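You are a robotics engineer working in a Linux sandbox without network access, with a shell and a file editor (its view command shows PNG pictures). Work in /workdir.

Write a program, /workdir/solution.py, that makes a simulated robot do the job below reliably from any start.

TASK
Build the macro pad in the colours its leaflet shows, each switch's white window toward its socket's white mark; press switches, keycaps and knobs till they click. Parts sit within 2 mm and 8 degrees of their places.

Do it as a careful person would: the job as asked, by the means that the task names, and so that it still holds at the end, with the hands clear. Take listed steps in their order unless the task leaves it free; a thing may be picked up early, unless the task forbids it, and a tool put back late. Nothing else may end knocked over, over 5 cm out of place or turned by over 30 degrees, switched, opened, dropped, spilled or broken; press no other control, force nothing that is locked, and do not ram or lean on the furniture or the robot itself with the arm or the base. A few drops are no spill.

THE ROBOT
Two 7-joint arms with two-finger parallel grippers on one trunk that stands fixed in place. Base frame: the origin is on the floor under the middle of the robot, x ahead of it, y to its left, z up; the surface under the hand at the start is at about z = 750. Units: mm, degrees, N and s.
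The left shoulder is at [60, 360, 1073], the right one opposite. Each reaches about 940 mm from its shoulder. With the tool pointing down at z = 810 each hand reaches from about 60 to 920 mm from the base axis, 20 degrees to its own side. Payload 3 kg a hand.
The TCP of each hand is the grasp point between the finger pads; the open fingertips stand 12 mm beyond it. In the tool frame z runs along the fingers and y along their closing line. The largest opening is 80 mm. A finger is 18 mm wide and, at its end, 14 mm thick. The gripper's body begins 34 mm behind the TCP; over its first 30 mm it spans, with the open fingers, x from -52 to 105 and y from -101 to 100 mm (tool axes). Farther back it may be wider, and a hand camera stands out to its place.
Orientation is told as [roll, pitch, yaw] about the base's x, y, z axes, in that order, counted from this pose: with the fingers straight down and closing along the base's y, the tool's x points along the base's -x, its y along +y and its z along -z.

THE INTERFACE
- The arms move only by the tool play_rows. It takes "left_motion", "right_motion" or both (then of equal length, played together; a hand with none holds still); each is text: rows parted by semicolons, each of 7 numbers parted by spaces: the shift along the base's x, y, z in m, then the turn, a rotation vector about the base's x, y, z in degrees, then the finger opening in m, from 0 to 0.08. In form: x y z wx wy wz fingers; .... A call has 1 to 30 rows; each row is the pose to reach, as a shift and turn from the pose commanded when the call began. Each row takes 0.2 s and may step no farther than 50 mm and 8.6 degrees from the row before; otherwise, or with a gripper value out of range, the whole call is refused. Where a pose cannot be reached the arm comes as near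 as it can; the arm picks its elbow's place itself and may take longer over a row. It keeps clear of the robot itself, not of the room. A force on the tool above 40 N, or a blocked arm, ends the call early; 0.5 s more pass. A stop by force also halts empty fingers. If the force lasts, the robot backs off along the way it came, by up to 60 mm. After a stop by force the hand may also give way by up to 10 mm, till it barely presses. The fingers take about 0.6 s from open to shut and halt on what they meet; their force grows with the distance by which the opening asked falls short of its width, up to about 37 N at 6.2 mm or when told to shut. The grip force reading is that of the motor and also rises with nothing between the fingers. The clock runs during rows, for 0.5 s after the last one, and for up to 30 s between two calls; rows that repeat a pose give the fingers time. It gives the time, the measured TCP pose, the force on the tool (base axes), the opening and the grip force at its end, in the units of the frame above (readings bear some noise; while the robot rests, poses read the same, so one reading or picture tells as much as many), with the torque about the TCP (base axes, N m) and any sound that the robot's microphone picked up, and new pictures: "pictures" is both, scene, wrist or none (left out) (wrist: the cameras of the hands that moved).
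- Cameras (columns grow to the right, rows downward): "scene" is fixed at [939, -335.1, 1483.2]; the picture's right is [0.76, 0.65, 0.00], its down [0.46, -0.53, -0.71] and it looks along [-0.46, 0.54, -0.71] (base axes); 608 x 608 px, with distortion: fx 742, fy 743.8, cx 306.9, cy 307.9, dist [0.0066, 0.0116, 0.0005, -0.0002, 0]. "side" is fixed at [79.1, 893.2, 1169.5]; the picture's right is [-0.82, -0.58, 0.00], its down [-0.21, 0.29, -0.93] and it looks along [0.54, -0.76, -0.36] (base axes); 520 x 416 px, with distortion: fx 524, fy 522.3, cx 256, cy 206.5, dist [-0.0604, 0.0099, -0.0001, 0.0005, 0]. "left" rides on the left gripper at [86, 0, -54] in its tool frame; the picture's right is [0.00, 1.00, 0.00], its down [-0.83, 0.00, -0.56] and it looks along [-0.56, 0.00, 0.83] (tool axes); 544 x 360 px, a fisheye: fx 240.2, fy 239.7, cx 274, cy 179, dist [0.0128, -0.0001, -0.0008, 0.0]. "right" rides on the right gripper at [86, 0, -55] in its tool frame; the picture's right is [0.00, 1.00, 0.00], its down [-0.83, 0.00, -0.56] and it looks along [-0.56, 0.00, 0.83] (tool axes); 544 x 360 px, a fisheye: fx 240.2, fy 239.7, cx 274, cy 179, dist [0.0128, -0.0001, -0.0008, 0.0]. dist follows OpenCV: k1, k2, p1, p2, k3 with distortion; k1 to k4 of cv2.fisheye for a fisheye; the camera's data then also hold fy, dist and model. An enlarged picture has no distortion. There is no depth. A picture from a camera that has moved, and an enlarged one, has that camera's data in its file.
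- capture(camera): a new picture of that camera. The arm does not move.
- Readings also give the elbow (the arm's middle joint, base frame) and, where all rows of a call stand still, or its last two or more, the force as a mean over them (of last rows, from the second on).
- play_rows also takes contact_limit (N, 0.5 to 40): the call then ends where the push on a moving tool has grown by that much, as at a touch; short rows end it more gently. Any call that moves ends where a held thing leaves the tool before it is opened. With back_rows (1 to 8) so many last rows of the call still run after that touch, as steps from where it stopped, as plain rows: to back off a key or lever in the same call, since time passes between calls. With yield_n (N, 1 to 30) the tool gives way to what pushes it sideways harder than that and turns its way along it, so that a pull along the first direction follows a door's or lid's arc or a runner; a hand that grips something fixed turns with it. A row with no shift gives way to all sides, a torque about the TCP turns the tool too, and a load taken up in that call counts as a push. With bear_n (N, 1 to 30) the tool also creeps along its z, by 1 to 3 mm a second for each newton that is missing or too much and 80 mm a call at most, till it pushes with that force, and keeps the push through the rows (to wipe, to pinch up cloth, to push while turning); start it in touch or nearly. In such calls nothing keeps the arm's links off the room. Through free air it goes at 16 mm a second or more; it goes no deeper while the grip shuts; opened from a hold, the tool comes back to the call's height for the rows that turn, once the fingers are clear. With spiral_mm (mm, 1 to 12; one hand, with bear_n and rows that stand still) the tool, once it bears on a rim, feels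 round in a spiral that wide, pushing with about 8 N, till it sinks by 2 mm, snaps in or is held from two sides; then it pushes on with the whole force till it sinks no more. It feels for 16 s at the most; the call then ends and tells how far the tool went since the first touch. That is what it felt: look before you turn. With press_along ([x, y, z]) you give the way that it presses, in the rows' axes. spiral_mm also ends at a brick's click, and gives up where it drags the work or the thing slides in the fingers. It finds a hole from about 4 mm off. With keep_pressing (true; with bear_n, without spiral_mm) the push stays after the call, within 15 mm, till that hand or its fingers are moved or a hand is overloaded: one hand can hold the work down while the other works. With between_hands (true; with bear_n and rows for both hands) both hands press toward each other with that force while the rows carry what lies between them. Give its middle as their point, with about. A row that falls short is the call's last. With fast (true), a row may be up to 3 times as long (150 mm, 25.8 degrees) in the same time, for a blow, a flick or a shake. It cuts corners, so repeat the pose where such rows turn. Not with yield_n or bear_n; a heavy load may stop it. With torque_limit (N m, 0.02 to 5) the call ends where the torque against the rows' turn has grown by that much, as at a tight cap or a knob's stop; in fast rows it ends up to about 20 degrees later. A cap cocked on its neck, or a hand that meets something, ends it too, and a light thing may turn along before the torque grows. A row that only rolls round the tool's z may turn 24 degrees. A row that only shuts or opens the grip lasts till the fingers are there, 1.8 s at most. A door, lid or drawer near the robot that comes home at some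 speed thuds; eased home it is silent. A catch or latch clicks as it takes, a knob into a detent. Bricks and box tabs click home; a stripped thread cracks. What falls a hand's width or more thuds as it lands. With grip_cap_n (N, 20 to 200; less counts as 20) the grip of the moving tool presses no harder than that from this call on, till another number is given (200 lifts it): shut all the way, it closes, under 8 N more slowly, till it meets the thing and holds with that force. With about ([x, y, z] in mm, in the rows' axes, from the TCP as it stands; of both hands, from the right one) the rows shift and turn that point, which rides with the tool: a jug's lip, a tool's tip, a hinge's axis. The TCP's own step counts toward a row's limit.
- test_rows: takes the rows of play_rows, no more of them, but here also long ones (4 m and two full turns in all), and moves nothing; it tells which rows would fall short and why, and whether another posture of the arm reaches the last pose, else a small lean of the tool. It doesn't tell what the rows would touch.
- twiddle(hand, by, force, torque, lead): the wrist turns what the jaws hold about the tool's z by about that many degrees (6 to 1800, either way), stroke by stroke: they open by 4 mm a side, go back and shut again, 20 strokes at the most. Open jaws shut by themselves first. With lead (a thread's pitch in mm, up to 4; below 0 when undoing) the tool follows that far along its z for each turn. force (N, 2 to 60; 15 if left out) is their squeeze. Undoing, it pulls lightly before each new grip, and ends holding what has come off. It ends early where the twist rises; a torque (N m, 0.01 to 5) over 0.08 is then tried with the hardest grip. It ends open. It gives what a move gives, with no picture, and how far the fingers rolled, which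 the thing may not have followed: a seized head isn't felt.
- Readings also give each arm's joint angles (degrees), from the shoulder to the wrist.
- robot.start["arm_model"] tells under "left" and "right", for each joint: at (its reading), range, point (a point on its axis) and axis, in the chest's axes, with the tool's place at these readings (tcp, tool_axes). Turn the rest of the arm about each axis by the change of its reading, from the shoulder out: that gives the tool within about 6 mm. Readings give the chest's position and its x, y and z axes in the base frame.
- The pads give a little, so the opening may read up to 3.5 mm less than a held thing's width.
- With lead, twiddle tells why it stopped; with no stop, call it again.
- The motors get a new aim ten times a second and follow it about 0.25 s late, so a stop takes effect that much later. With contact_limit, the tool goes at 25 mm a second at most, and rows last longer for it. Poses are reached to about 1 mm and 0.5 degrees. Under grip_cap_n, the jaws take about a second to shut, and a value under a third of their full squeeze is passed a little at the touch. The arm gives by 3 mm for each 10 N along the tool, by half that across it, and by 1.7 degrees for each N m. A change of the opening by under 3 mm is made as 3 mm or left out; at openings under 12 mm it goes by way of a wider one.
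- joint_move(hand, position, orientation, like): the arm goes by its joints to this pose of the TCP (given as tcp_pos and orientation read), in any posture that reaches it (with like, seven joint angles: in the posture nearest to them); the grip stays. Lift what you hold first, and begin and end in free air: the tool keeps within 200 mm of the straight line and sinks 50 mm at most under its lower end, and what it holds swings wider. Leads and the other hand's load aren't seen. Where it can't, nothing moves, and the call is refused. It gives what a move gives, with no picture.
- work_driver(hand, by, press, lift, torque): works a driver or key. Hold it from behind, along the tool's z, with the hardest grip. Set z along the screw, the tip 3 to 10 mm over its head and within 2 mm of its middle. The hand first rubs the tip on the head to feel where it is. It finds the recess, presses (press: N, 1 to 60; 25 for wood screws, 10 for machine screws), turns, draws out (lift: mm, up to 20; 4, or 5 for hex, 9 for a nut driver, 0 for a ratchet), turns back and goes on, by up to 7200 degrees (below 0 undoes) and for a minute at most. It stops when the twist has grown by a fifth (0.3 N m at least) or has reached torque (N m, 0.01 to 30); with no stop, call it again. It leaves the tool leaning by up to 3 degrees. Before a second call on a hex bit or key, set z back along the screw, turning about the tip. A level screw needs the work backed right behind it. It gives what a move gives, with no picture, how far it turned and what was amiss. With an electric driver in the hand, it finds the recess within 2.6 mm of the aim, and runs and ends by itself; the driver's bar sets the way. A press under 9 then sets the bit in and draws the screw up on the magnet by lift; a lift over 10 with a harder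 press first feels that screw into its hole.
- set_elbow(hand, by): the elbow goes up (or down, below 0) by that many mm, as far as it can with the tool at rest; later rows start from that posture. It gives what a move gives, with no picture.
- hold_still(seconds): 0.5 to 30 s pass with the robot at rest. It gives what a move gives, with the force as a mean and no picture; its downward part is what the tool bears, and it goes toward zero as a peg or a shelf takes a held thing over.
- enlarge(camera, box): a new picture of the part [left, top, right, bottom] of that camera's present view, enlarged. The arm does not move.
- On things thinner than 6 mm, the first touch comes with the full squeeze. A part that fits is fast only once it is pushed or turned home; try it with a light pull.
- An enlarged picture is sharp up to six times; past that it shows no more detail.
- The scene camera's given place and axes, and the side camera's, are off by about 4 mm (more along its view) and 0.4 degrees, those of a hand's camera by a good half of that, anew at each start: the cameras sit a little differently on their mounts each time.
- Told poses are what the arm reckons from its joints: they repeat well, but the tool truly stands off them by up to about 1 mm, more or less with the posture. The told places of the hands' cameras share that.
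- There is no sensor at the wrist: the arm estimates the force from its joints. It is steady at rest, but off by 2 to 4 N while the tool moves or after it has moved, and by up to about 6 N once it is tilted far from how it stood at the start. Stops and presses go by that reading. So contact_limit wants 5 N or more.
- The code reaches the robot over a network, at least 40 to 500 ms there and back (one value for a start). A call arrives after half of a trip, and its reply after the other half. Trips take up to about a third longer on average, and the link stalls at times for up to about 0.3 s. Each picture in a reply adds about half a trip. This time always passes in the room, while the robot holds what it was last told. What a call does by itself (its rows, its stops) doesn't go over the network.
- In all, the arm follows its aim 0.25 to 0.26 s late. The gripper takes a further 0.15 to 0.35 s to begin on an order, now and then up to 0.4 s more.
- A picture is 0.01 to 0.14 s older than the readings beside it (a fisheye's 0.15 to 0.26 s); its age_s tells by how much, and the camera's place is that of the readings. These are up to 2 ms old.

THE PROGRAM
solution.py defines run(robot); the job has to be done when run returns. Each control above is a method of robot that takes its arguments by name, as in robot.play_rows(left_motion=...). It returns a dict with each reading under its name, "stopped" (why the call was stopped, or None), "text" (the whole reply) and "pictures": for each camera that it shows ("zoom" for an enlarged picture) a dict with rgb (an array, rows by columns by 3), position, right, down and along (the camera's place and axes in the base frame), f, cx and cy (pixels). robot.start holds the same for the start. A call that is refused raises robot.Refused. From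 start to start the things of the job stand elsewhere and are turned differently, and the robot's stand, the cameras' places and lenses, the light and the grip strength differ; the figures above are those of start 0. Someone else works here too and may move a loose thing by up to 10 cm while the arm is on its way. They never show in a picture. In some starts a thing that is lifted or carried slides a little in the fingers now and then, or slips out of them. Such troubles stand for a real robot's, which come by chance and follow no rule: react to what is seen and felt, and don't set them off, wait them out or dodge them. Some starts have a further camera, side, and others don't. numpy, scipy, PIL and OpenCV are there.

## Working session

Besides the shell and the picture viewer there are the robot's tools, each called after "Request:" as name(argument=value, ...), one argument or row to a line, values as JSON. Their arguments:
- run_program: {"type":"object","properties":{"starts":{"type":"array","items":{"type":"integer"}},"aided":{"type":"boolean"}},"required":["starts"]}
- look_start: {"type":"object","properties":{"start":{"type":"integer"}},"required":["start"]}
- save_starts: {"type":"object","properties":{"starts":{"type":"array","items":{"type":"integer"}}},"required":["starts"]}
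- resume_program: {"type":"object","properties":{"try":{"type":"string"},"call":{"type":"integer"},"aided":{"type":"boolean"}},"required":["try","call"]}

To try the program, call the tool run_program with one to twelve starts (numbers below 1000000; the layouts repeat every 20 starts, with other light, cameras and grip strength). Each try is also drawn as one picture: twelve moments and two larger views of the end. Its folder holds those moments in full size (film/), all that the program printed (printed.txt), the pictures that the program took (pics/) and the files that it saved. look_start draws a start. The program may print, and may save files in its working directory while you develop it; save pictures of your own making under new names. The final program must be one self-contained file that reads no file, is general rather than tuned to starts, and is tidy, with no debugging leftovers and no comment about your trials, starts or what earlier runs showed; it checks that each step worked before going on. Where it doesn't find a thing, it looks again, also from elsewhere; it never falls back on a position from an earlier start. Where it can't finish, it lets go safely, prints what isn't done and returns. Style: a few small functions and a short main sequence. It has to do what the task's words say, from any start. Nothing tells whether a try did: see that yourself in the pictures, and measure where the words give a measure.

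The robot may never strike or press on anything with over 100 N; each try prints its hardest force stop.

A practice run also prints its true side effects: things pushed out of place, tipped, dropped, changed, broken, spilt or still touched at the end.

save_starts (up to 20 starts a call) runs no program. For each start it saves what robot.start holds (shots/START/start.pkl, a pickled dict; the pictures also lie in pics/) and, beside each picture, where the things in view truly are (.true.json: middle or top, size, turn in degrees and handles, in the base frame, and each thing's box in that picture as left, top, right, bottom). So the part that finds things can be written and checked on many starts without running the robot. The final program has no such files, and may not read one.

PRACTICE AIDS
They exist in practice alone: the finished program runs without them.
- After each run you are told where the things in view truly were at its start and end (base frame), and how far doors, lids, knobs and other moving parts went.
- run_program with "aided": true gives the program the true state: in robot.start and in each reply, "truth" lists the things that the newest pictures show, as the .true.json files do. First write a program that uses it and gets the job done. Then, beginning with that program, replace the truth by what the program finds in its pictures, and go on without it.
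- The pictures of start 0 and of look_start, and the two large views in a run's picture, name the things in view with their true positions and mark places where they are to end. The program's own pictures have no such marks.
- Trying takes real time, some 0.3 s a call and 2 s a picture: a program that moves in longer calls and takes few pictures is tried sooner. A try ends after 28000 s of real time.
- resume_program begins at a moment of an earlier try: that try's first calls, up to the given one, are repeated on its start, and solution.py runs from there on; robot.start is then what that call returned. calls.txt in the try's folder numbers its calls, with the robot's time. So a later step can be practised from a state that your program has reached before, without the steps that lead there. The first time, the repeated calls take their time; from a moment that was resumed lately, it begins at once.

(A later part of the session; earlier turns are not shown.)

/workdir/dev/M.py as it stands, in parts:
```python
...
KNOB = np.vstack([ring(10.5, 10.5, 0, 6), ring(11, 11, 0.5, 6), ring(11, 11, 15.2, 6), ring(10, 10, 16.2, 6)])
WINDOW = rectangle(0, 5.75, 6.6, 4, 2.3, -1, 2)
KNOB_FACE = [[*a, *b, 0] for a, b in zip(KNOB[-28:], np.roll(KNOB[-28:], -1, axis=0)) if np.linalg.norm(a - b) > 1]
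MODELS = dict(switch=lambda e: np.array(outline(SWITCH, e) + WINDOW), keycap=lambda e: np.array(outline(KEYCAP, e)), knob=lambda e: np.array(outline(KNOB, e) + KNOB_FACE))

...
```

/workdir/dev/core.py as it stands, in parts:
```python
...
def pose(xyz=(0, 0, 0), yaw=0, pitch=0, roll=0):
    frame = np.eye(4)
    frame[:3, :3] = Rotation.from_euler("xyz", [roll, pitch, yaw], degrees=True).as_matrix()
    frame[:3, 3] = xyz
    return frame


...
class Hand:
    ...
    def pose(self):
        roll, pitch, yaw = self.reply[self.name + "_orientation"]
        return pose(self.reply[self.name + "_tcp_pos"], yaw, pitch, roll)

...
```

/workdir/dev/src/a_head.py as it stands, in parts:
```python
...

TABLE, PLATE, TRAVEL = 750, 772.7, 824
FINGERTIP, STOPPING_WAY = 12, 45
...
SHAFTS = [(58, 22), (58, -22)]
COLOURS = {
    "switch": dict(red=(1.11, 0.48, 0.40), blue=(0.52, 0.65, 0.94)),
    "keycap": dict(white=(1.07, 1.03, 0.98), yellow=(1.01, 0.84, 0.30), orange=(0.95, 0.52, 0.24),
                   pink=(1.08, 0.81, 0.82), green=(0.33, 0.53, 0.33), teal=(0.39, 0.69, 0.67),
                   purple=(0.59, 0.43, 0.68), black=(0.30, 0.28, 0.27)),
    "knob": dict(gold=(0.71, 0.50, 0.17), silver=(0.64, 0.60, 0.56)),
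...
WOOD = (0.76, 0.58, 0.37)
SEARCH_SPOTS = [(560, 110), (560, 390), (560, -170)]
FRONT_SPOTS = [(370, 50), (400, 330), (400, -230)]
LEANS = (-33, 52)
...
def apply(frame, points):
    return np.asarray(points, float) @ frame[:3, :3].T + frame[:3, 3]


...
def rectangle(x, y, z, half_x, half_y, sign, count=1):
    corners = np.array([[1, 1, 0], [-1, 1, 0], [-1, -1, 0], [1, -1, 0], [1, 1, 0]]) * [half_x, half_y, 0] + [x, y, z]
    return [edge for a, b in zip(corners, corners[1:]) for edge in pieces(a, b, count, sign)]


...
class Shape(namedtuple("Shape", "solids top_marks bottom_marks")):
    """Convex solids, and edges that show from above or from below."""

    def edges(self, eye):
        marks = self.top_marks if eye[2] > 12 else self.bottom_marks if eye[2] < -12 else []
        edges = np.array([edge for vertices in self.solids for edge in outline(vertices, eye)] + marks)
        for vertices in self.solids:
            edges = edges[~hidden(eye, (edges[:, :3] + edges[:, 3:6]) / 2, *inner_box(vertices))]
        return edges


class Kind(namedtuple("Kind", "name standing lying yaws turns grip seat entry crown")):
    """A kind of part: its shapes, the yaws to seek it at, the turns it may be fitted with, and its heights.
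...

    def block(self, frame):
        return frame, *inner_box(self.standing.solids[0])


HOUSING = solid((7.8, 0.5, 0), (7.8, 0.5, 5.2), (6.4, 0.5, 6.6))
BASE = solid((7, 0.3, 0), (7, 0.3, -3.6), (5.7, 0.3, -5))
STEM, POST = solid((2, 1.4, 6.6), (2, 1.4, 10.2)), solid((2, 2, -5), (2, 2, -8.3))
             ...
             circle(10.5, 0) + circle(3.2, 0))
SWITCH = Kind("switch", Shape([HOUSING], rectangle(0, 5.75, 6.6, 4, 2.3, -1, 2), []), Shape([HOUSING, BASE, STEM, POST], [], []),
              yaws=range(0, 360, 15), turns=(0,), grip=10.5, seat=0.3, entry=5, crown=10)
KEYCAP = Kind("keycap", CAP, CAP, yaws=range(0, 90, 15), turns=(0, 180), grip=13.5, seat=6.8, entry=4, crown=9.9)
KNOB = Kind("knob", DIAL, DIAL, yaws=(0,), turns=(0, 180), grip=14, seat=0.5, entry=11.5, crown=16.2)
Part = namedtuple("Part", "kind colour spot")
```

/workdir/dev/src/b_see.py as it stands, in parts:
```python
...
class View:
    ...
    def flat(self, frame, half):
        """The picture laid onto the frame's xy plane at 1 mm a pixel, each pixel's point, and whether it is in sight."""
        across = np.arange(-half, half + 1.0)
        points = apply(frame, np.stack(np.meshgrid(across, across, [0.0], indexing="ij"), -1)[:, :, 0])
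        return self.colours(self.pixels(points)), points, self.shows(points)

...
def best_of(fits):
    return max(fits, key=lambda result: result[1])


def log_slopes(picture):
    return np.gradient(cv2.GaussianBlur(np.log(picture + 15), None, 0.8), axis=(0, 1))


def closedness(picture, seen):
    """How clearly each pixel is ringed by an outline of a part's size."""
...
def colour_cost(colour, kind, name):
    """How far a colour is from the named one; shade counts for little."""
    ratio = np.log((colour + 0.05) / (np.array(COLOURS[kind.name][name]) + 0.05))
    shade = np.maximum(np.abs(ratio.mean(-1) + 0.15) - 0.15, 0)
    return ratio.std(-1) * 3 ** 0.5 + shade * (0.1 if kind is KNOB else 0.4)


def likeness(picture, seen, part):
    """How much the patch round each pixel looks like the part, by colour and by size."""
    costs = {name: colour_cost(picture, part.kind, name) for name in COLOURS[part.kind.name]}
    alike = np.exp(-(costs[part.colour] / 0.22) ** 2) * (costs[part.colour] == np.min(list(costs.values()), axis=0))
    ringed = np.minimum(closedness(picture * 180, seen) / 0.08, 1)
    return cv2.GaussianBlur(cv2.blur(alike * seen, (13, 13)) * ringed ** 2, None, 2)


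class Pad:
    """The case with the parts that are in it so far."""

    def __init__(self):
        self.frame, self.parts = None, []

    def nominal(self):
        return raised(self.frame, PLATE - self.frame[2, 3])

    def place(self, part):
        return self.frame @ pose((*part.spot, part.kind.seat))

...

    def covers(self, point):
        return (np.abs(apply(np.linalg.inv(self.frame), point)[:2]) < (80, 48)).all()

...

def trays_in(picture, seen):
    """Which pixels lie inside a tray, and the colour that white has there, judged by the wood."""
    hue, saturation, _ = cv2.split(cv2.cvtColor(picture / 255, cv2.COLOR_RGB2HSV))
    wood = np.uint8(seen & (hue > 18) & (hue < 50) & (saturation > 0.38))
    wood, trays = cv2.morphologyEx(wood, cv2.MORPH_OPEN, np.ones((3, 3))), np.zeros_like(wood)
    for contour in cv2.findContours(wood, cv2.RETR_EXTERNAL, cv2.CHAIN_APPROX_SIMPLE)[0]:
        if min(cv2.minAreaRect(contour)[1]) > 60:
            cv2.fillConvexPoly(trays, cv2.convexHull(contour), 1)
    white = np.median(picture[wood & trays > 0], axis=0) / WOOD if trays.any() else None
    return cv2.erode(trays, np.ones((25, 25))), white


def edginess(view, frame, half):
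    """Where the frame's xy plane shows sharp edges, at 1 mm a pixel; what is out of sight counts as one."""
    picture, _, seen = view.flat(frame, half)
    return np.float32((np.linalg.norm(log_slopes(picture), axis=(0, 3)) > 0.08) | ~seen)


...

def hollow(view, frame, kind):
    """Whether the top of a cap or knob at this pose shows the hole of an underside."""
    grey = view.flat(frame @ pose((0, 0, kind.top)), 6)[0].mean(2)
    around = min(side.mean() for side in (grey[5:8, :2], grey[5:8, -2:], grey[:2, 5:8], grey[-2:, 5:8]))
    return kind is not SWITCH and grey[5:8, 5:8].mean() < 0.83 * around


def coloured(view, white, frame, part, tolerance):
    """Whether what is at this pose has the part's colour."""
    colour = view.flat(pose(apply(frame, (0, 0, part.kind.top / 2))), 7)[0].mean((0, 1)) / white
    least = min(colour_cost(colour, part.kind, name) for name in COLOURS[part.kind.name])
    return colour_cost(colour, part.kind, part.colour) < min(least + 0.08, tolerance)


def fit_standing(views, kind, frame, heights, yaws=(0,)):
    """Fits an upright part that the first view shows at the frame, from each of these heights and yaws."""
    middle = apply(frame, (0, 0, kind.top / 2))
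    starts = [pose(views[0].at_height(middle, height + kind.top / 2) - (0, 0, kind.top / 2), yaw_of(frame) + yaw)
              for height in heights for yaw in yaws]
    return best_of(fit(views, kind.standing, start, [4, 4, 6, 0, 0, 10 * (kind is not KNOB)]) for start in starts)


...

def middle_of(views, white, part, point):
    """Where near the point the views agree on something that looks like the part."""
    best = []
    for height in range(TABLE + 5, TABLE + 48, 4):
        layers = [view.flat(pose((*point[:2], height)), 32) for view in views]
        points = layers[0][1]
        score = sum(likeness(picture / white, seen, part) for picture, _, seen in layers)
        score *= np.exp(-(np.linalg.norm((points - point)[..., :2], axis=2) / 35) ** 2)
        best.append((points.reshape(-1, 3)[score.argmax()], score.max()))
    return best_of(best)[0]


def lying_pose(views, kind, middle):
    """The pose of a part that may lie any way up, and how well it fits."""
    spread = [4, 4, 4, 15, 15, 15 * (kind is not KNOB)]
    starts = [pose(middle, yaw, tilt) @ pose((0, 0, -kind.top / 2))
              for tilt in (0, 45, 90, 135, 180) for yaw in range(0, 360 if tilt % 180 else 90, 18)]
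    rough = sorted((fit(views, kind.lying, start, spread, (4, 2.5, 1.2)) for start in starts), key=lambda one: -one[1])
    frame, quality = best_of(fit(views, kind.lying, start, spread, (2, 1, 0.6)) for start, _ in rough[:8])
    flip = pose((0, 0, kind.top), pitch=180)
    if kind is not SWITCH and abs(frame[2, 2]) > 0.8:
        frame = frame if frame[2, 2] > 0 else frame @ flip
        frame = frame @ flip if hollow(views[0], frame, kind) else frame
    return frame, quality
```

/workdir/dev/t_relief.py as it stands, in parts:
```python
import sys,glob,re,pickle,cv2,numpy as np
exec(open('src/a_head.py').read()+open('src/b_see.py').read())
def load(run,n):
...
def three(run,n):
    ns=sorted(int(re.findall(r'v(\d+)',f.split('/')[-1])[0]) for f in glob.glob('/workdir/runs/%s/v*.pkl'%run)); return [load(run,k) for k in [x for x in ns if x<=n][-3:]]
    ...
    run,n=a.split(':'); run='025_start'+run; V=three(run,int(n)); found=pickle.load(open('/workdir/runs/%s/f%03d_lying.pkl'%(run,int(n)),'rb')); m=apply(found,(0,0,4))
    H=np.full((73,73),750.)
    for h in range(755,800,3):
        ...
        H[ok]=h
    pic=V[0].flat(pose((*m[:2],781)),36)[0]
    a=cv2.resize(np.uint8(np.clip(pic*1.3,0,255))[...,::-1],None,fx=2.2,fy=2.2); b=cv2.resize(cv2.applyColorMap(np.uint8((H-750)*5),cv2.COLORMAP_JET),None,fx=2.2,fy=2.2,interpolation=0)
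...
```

View /workdir/dev/m.png

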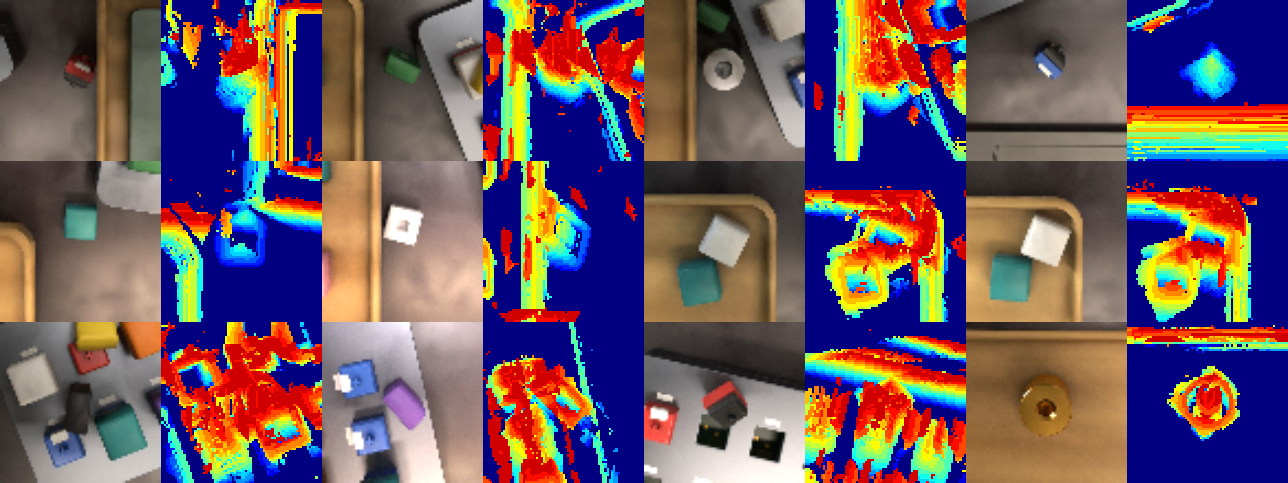

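```bash
cd /workdir/dev && python - <<'E'
s=open('t_relief.py').read()
a=s.index("    H=np.full"); b=s.index("    pic=V[0]")
s=s[:a]+'''    hs=np.arange(750,800,2); S=[]
    for h in hs:
        L=[v.flat(pose((*m[:2],h)),36) for v in V]
        G=np.array([np.concatenate(log_slopes(p),axis=2)*s[...,None] for p,_,s in L])
        strength=cv2.GaussianBlur((G.mean(0)**2).sum(2),None,1.5); spread=cv2.GaussianBlur(G.var(0).sum(2),None,1.5)
        S.append(strength/(spread+0.0006)*(np.linalg.norm(G,axis=3).min(0)>0.05))
    S=np.array(S); H=np.where(S.max(0)>4,hs[S.argmax(0)],750.)
'''+s[b:]
open('t_relief.py','w').write(s)
E
python t_relief.py 1:216 1:1345 1:2612 1:862 3:391 4:641 5:1515 11:1100 1:1694 4:2734 11:68 10:605
```

```text
(no output)
```

View /workdir/dev/m.png

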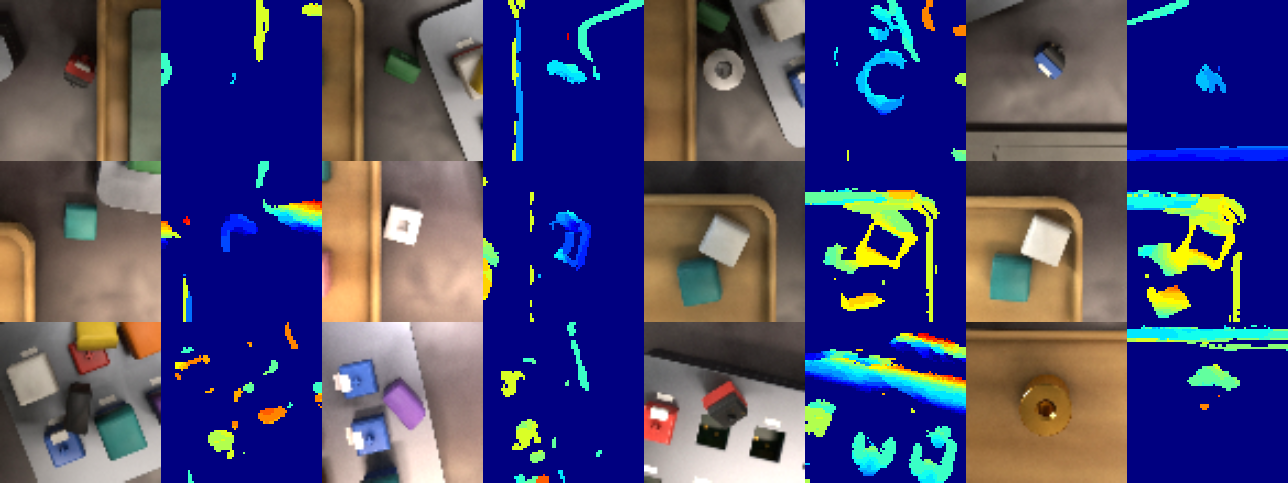

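```bash
cd /workdir/dev && python - <<'E'
def sub(s,a,b):
    assert s.count(a)==1,(a,s.count(a)); return s.replace(a,b)
def cut(s,start,end,new):
    a=s.index(start); b=s.index(end,a); return s[:a]+new+s[b:]

p='src/a_head.py'; s=open(p).read()
s=sub(s,"TABLE, PLATE, TRAVEL = 750, 772.7, 824","TABLE, PLATE, RIM, TRAVEL = 750, 772.7, 782, 824")
s=sub(s,"FRONT_SPOTS = [(370, 50), (400, 330), (400, -230)]","FRONT_SPOT = (370, 50)")
s=sub(s,'''SWITCH = Kind("switch", Shape([HOUSING], rectangle(0, 5.75, 6.6, 4, 2.3, -1, 2), []), Shape([HOUSING, BASE, STEM, POST], [], []),
''','''WINDOW = rectangle(0, 5.75, 6.6, 4, 2.3, -1, 2)
SWITCH = Kind("switch", Shape([HOUSING], WINDOW, []), Shape([HOUSING, BASE, STEM, POST], [], []),
''')
s=sub(s,'''Part = namedtuple("Part", "kind colour spot")
''','''Part = namedtuple("Part", "kind colour spot")
Survey = namedtuple("Survey", "hand spot view")
''')
s=sub(s,'''    def block(self, frame):''','''    def middle(self, frame):
        return apply(frame, (0, 0, self.top / 2))

    def block(self, frame):''')
open(p,'w').write(s)

p='src/b_see.py'; s=open(p).read()
s=sub(s,'''        """The picture laid onto the frame's xy plane at 1 mm a pixel, each pixel's point, and whether it is in sight."""''',
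 '''        """The picture laid onto the frame's xy plane at 1 mm a pixel, each pixel's point, and if it is in sight."""''')
s=cut(s,"def likeness(","class Pad:",'''def likeness(picture, seen, part, before=None):
    """How much the patch round each pixel looks like the part, by colour and size, and is new if before is given."""
    costs = {name: colour_cost(picture, part.kind, name) for name in COLOURS[part.kind.name]}
    alike = np.exp(-(costs[part.colour] / 0.22) ** 2) * (costs[part.colour] == np.min(list(costs.values()), axis=0))
    if before is not None:
        change = np.linalg.norm(np.log((picture + 0.08) / (before + 0.08)), axis=2)
        alike = np.maximum(alike, 0.3) * cv2.erode(np.clip(change / 0.2 - 0.5, 0, 1), np.ones((3, 3)))
    ringed = np.minimum(closedness(picture * 180, seen) / 0.08, 1)
    return cv2.GaussianBlur(cv2.blur(alike * seen, (13, 13)) * ringed ** 2, None, 2)


''')
s=cut(s,"    def covers(self","    def edges(self, eye):\n        edges = rectangle",'''    def heights(self, points):
        """How high the case and what is on it stand at these points."""
        local = apply(np.linalg.inv(self.frame), points)[..., :2]
        heights = np.where((np.abs(local) < (80, 47.5)).all(-1), PLATE, TABLE)
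        fitted = [(part.spot, part.kind.half, part.kind.seat + part.kind.top) for part in self.parts]
        for spot, half, top in [(spot, 3, 12) for spot in SHAFTS] + fitted:
            heights = np.where((np.abs(local - spot) < half).all(-1), PLATE + top, heights)
        return heights

    def explains(self, point, kind):
        """Whether what looks like a loose part with its middle at the point belongs to the case or is fitted to it."""
        fitted = [part.kind.middle(self.place(part)) for part in self.parts if kind is SWITCH or part.kind is kind]
        return point[2] < self.heights(point) - 7 or any(np.linalg.norm(middle - point) < 6 for middle in fitted)

''')
s=cut(s,"def trays_in(","def edginess(",'''def wooden(picture):
    hue, saturation, _ = cv2.split(cv2.cvtColor(picture / 255, cv2.COLOR_RGB2HSV))
    return (hue > 18) & (hue < 50) & (saturation > 0.38)


def trays_in(picture, seen):
    """Which pixels lie inside a tray, and the colour that white has there, judged by the wood."""
    wood = cv2.morphologyEx(np.uint8(seen & wooden(picture)), cv2.MORPH_OPEN, np.ones((3, 3)))
    trays = np.zeros_like(wood)
    for contour in cv2.findContours(wood, cv2.RETR_EXTERNAL, cv2.CHAIN_APPROX_SIMPLE)[0]:
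        if min(cv2.minAreaRect(contour)[1]) > 60:
            cv2.fillConvexPoly(trays, cv2.convexHull(contour), 1)
    white = np.median(picture[wood & trays > 0], axis=0) / WOOD if trays.any() else None
    return cv2.erode(trays, np.ones((19, 19))), white


''')
s=sub(s,'''def hollow(view''','''def relief(views, pad, middle):
    """Points round a fallen part, each as high as the case, a tray's rim or a neighbour in the tray stands there."""
    level = pose((*middle[:2], RIM))
    layers = [view.flat(level, 40) for view in views]
    if middle[2] < PLATE:
        taken = [wooden(picture) | ~seen for picture, _, seen in layers]
    else:
        taken = [edginess(view, level, 40) > 0 for view in views]
    points = layers[0][1]
    heights = pad.heights(points)
    points[..., 2] = np.where(np.all(taken, axis=0) & (heights == TABLE), RIM, heights)
    return points.reshape(-1, 3)


def hollow(view''')
s=sub(s,"colour = view.flat(pose(apply(frame, (0, 0, part.kind.top / 2))), 7)[0].mean((0, 1)) / white","colour = view.flat(pose(part.kind.middle(frame)), 7)[0].mean((0, 1)) / white")
s=sub(s,"    middle = apply(frame, (0, 0, kind.top / 2))\n    starts = [pose(views[0]","    middle = kind.middle(frame)\n    starts = [pose(views[0]")
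s=cut(s,"def middle_of(","def lying_pose(",'''def middle_of(views, white, part, ray):
    """Where along a line of sight the views agree on something that looks like the part."""
    best = []
    for point in ray:
        layers = [view.flat(pose(point), 24) for view in views]
        points = layers[0][1]
        score = sum(likeness(picture / white, seen, part) for picture, _, seen in layers)
        score *= np.exp(-(np.linalg.norm(points - point, axis=2) / 10) ** 2)
        best.append((points.reshape(-1, 3)[score.argmax()], score.max()))
    return best_of(best)[0]


''')
open(p,'w').write(s)
E
cat > t_mid.py <<'E'
from t_relief import *
import time
rng=np.random.default_rng(0)
K=dict(sw=SWITCH,ke=KEYCAP,kn=KNOB)
cases="1:216:red:sw:530,231,758 1:1345:green:ke:523,12,759 1:2612:silver:kn:549,18,758 1:862:blue:sw:591,139,758 3:391:teal:ke:541,-1,755 4:641:white:ke:605,105,755 5:1515:white:ke:600,73,779 1:1694:black:ke:532,69,787 4:2734:purple:ke:521,221,781 11:68:red:sw:458,212,781 10:605:gold:kn:512,-67,783 1:48:red:sw:520,161,780 1:109:red:sw:529,91,780 1:791:blue:sw:511,303,794 5:598:red:sw:607,175,782 7:588:black:ke:506,45,755 1:1426:green:ke:523,12,759 1:259:red:sw:530,231,758".split()
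for c in cases:
    run,n,col,k,t=c.split(':'); t=np.array(eval(t),float); V=three('025_start'+run,int(n)); part=Part(K[k],col,None)
    eye=t+(*rng.uniform(-130,130,2),330); p=t+(*rng.normal(0,2,2),0); at=lambda h: eye+(p-eye)*(h-eye[2])/(p[2]-eye[2])
    t0=time.time(); m=middle_of(V,np.full(3,170.),part,[at(h) for h in range(755,798,4)]); f,q=lying_pose(V,part.kind,m); t1=time.time()
    R=[lying_pose(V,part.kind,at(h)) for h in (757,780,790)]; g,r=best_of(R)
    print(c[:20].ljust(20),'mid',(m-t).round(),'fit',(part.kind.middle(f)-t).round(),'q%.2f'%q,'%.0fs'%(t1-t0),'| 3h',(part.kind.middle(g)-t).round(),['%.2f'%x[1] for x in R],flush=True)
E
timeout 560 python t_mid.py
```

```text
1:216:red:sw:530,231 mid [1. 0. 1.] fit [-1.  1. -1.] q0.62 2s | 3h [-1.  1. -1.] ['0.63', '0.34', '0.28']
1:1345:green:ke:523, mid [3. 2. 0.] fit [ 0.  1. -0.] q0.64 1s | 3h [ 2.  0. -0.] ['0.57', '0.29', '0.36']
1:2612:silver:kn:549 mid [-0.  2.  5.] fit [1. 0. 0.] q0.62 2s | 3h [1. 0. 0.] ['0.62', '0.51', '0.47']
1:862:blue:sw:591,13 mid [-0. -2.  5.] fit [ 2. -2. -1.] q0.65 3s | 3h [ 1. -2. -2.] ['0.50', '0.22', '0.28']
3:391:teal:ke:541,-1 mid [1. 1. 0.] fit [ 0.  0. -0.] q0.86 1s | 3h [ 0.  0. -0.] ['0.85', '0.26', '0.26']
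4:641:white:ke:605,1 mid [-2.  1.  4.] fit [0. 1. 2.] q0.74 1s | 3h [0. 1. 2.] ['0.74', '0.58', '0.59']
5:1515:white:ke:600, mid [-1. -1.  4.] fit [-0.  0.  0.] q0.90 1s | 3h [-0.  0.  0.] ['0.47', '0.90', '0.57']
1:1694:black:ke:532, mid [-1. -2.  4.] fit [-1. -2.  3.] q0.50 1s | 3h [ 1. -3. -6.] ['0.36', '0.63', '0.50']
4:2734:purple:ke:521 mid [-2.  3.  2.] fit [-3.  4.  1.] q0.74 1s | 3h [-1.  1.  2.] ['0.57', '0.57', '0.57']
11:68:red:sw:458,212 mid [  1.  -1. -10.] fit [-1. -1. -3.] q0.80 2s | 3h [-1. -1. -2.] ['0.50', '0.79', '0.48']
10:605:gold:kn:512,- mid [2. 1. 4.] fit [ 1.  0. -1.] q0.78 2s | 3h [ 1.  0. -1.] ['0.46', '0.78', '0.47']
1:48:red:sw:520,161, mid [3. 4. 3.] fit [1. 2. 4.] q0.75 3s | 3h [1. 2. 4.] ['0.39', '0.75', '0.46']
1:109:red:sw:529,91, mid [-2.  1.  7.] fit [-1.  3.  0.] q0.76 3s | 3h [ 1. -0.  3.] ['0.40', '0.52', '0.48']
1:791:blue:sw:511,30 mid [-1.  1.  1.] fit [-2.  3. -4.] q0.80 2s | 3h [-2.  3. -4.] ['0.27', '0.40', '0.80']
5:598:red:sw:607,175 mid [0. 3. 5.] fit [-0.  1.  1.] q0.77 2s | 3h [ 0.  2. -0.] ['0.36', '0.60', '0.58']
7:588:black:ke:506,4 mid [2. 0. 0.] fit [1. 0. 2.] q0.75 2s | 3h [1. 0. 2.] ['0.74', '0.29', '0.31']
1:1426:green:ke:523, mid [1. 3. 8.] fit [-0.  3.  7.] q0.44 2s | 3h [-0.  0.  0.] ['0.45', '0.43', '0.43']
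1:259:red:sw:530,231 mid [-0.  0.  1.] fit [-1.  0. -1.] q0.51 3s | 3h [-1.  0. -1.] ['0.53', '0.40', '0.35']
```

```bash
cd /workdir/dev && wc -l src/*.py && cat src/a_head.py
```

```text
  169 src/a_head.py
  336 src/b_see.py
  130 src/c_move.py
  364 src/d_job.py
   52 src/z_debug.py
 1051 total
"""Builds the macro pad as its leaflet shows. Lengths are in mm, angles in degrees, poses are 4x4 frames."""
from collections import namedtuple

import cv2
import numpy as np
from scipy.ndimage import gaussian_filter1d, maximum_filter
from scipy.optimize import linear_sum_assignment
from scipy.spatial.transform import Rotation

TABLE, PLATE, RIM, TRAVEL = 750, 772.7, 782, 824
FINGERTIP, STOPPING_WAY = 12, 45
SOCKETS = [(x, y) for y in (18, -18) for x in (-60, -33, -6, 21)]
SHAFTS = [(58, 22), (58, -22)]
COLOURS = {
    "switch": dict(red=(1.11, 0.48, 0.40), blue=(0.52, 0.65, 0.94)),
    "keycap": dict(white=(1.07, 1.03, 0.98), yellow=(1.01, 0.84, 0.30), orange=(0.95, 0.52, 0.24),
                   pink=(1.08, 0.81, 0.82), green=(0.33, 0.53, 0.33), teal=(0.39, 0.69, 0.67),
                   purple=(0.59, 0.43, 0.68), black=(0.30, 0.28, 0.27)),
    "knob": dict(gold=(0.71, 0.50, 0.17), silver=(0.64, 0.60, 0.56)),
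}
WOOD = (0.76, 0.58, 0.37)
SEARCH_SPOTS = [(560, 110), (560, 390), (560, -170)]
FRONT_SPOT = (370, 50)
LEANS = (-33, 52)
OUT_OF_RANGE = 2000


class Stuck(Exception):
    """The job cannot go on."""


# Geometry

def pose(xyz=(0, 0, 0), yaw=0, pitch=0, roll=0):
    frame = np.eye(4)
    frame[:3, :3] = Rotation.from_euler("xyz", [roll, pitch, yaw], degrees=True).as_matrix()
    frame[:3, 3] = xyz
    return frame


def raised(frame, height):
    return pose((0, 0, height)) @ frame


def apply(frame, points):
    return np.asarray(points, float) @ frame[:3, :3].T + frame[:3, 3]


def between(frame, other):
    return np.linalg.inv(frame) @ other


def yaw_of(frame):
    return np.degrees(np.arctan2(frame[1, 0], frame[0, 0]))


def lean_of(frame):
    """How far the frame's z axis leans toward +x."""
    return np.degrees(np.arctan2(frame[0, 2], frame[2, 2]))


def wrap(angle, middle=0):
    return (angle - middle + 180) % 360 - 180 + middle


def nudged(frame, change):
    step = np.eye(4)
    step[:3, :3] = cv2.Rodrigues(np.radians(change[3:]))[0]
    step[:3, 3] = change[:3]
    return frame @ step


def box_corners(frame, half_x, half_y, low=0, high=0):
    return apply(frame, [[x, y, z] for x in (-half_x, half_x) for y in (-half_y, half_y) for z in (low, high)])


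# Shapes. An edge is two points and a sign: 1 if dark inside, -1 if bright inside, 0 for any change of colour.

def ring(half, corner, z, steps=3):
    angles = np.radians([quarter + k * 90 / steps for quarter in (0, 90, 180, 270) for k in range(steps + 1)])
    signs = np.repeat([[1, 1], [-1, 1], [-1, -1], [1, -1]], steps + 1, axis=0)
    return np.c_[signs * (half - corner) + corner * np.c_[np.cos(angles), np.sin(angles)], np.full(len(angles), z)]


def pieces(a, b, count, sign=0):
    return [[*a + (b - a) * k / count, *a + (b - a) * (k + 1) / count, sign] for k in range(count)]


def rectangle(x, y, z, half_x, half_y, sign, count=1):
    corners = np.array([[1, 1, 0], [-1, 1, 0], [-1, -1, 0], [1, -1, 0], [1, 1, 0]]) * [half_x, half_y, 0] + [x, y, z]
    return [edge for a, b in zip(corners, corners[1:]) for edge in pieces(a, b, count, sign)]


def outline(vertices, eye):
    """The edges of a convex body's silhouette as seen from eye."""
    rays = vertices - eye
    ahead = rays.mean(0) / np.linalg.norm(rays.mean(0))
    flat = rays @ np.linalg.svd(ahead[None])[2][1:].T / (rays @ ahead)[:, None]
    hull = vertices[cv2.convexHull(np.float32(flat * 1000), returnPoints=False).ravel()]
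    return [edge for a, b in zip(hull, np.roll(hull, 1, axis=0))
            for edge in pieces(a, b, int(np.linalg.norm(np.cross(b - a, ahead)) / 3 + 0.6))]


def hidden(eye, points, low, high):
    """Which points a box hides from the eye."""
    rays = points - eye + 1e-9
    near, far = np.sort([(low - eye) / rays, (high - eye) / rays], axis=0)
    return near.max(-1) < np.minimum(far.min(-1), 1)


def circle(radius, z):
    points = ring(radius, radius, z, 6 if radius > 5 else 2)
    return [[*a, *b, 0] for a, b in zip(points, points[1:]) if np.linalg.norm(a - b) > 1]


def solid(*rings):
    return np.vstack([ring(half, corner, z, 6 if corner > 5 else 2) for half, corner, z in rings])


def inner_box(vertices):
    return vertices.min(0) + 1, vertices.max(0) - 1


class Shape(namedtuple("Shape", "solids top_marks bottom_marks")):
    """Convex solids, and edges that show from above or from below."""

    def edges(self, eye):
        marks = self.top_marks if eye[2] > 12 else self.bottom_marks if eye[2] < -12 else []
        edges = np.array([edge for vertices in self.solids for edge in outline(vertices, eye)] + marks)
        for vertices in self.solids:
            edges = edges[~hidden(eye, (edges[:, :3] + edges[:, 3:6]) / 2, *inner_box(vertices))]
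        return edges


class Kind(namedtuple("Kind", "name standing lying yaws turns grip seat entry crown")):
    """A kind of part: its shapes, the yaws to seek it at, the turns it may be fitted with, and its heights.

    grip and crown are above its underside, seat is above the plate, and entry is above the seat.
    """

    @property
    def half(self):
        return self.standing.solids[0][:, 0].max()

    @property
    def top(self):
        return self.standing.solids[0][:, 2].max()

    def middle(self, frame):
        return apply(frame, (0, 0, self.top / 2))

    def block(self, frame):
        return frame, *inner_box(self.standing.solids[0])


HOUSING = solid((7.8, 0.5, 0), (7.8, 0.5, 5.2), (6.4, 0.5, 6.6))
BASE = solid((7, 0.3, 0), (7, 0.3, -3.6), (5.7, 0.3, -5))
STEM, POST = solid((2, 1.4, 6.6), (2, 1.4, 10.2)), solid((2, 2, -5), (2, 2, -8.3))
CAP = Shape([solid((8.8, 0.4, 0.3), (8.7, 0.4, 8.4), (8.25, 0.4, 9.45), (7.2, 0.4, 9.9))], [],
            rectangle(0, 0, 0.3, 2.5, 2.5, 0, 2))
DIAL = Shape([solid((10.5, 10.5, 0), (11, 11, 0.5), (11, 11, 15.2), (10, 10, 16.2))], circle(10, 16.2),
             circle(10.5, 0) + circle(3.2, 0))
WINDOW = rectangle(0, 5.75, 6.6, 4, 2.3, -1, 2)
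SWITCH = Kind("switch", Shape([HOUSING], WINDOW, []), Shape([HOUSING, BASE, STEM, POST], [], []),
              yaws=range(0, 360, 15), turns=(0,), grip=10.5, seat=0.3, entry=5, crown=10)
KEYCAP = Kind("keycap", CAP, CAP, yaws=range(0, 90, 15), turns=(0, 180), grip=13.5, seat=6.8, entry=4, crown=9.9)
KNOB = Kind("knob", DIAL, DIAL, yaws=(0,), turns=(0, 180), grip=14, seat=0.5, entry=11.5, crown=16.2)
Part = namedtuple("Part", "kind colour spot")
Survey = namedtuple("Survey", "hand spot view")
```

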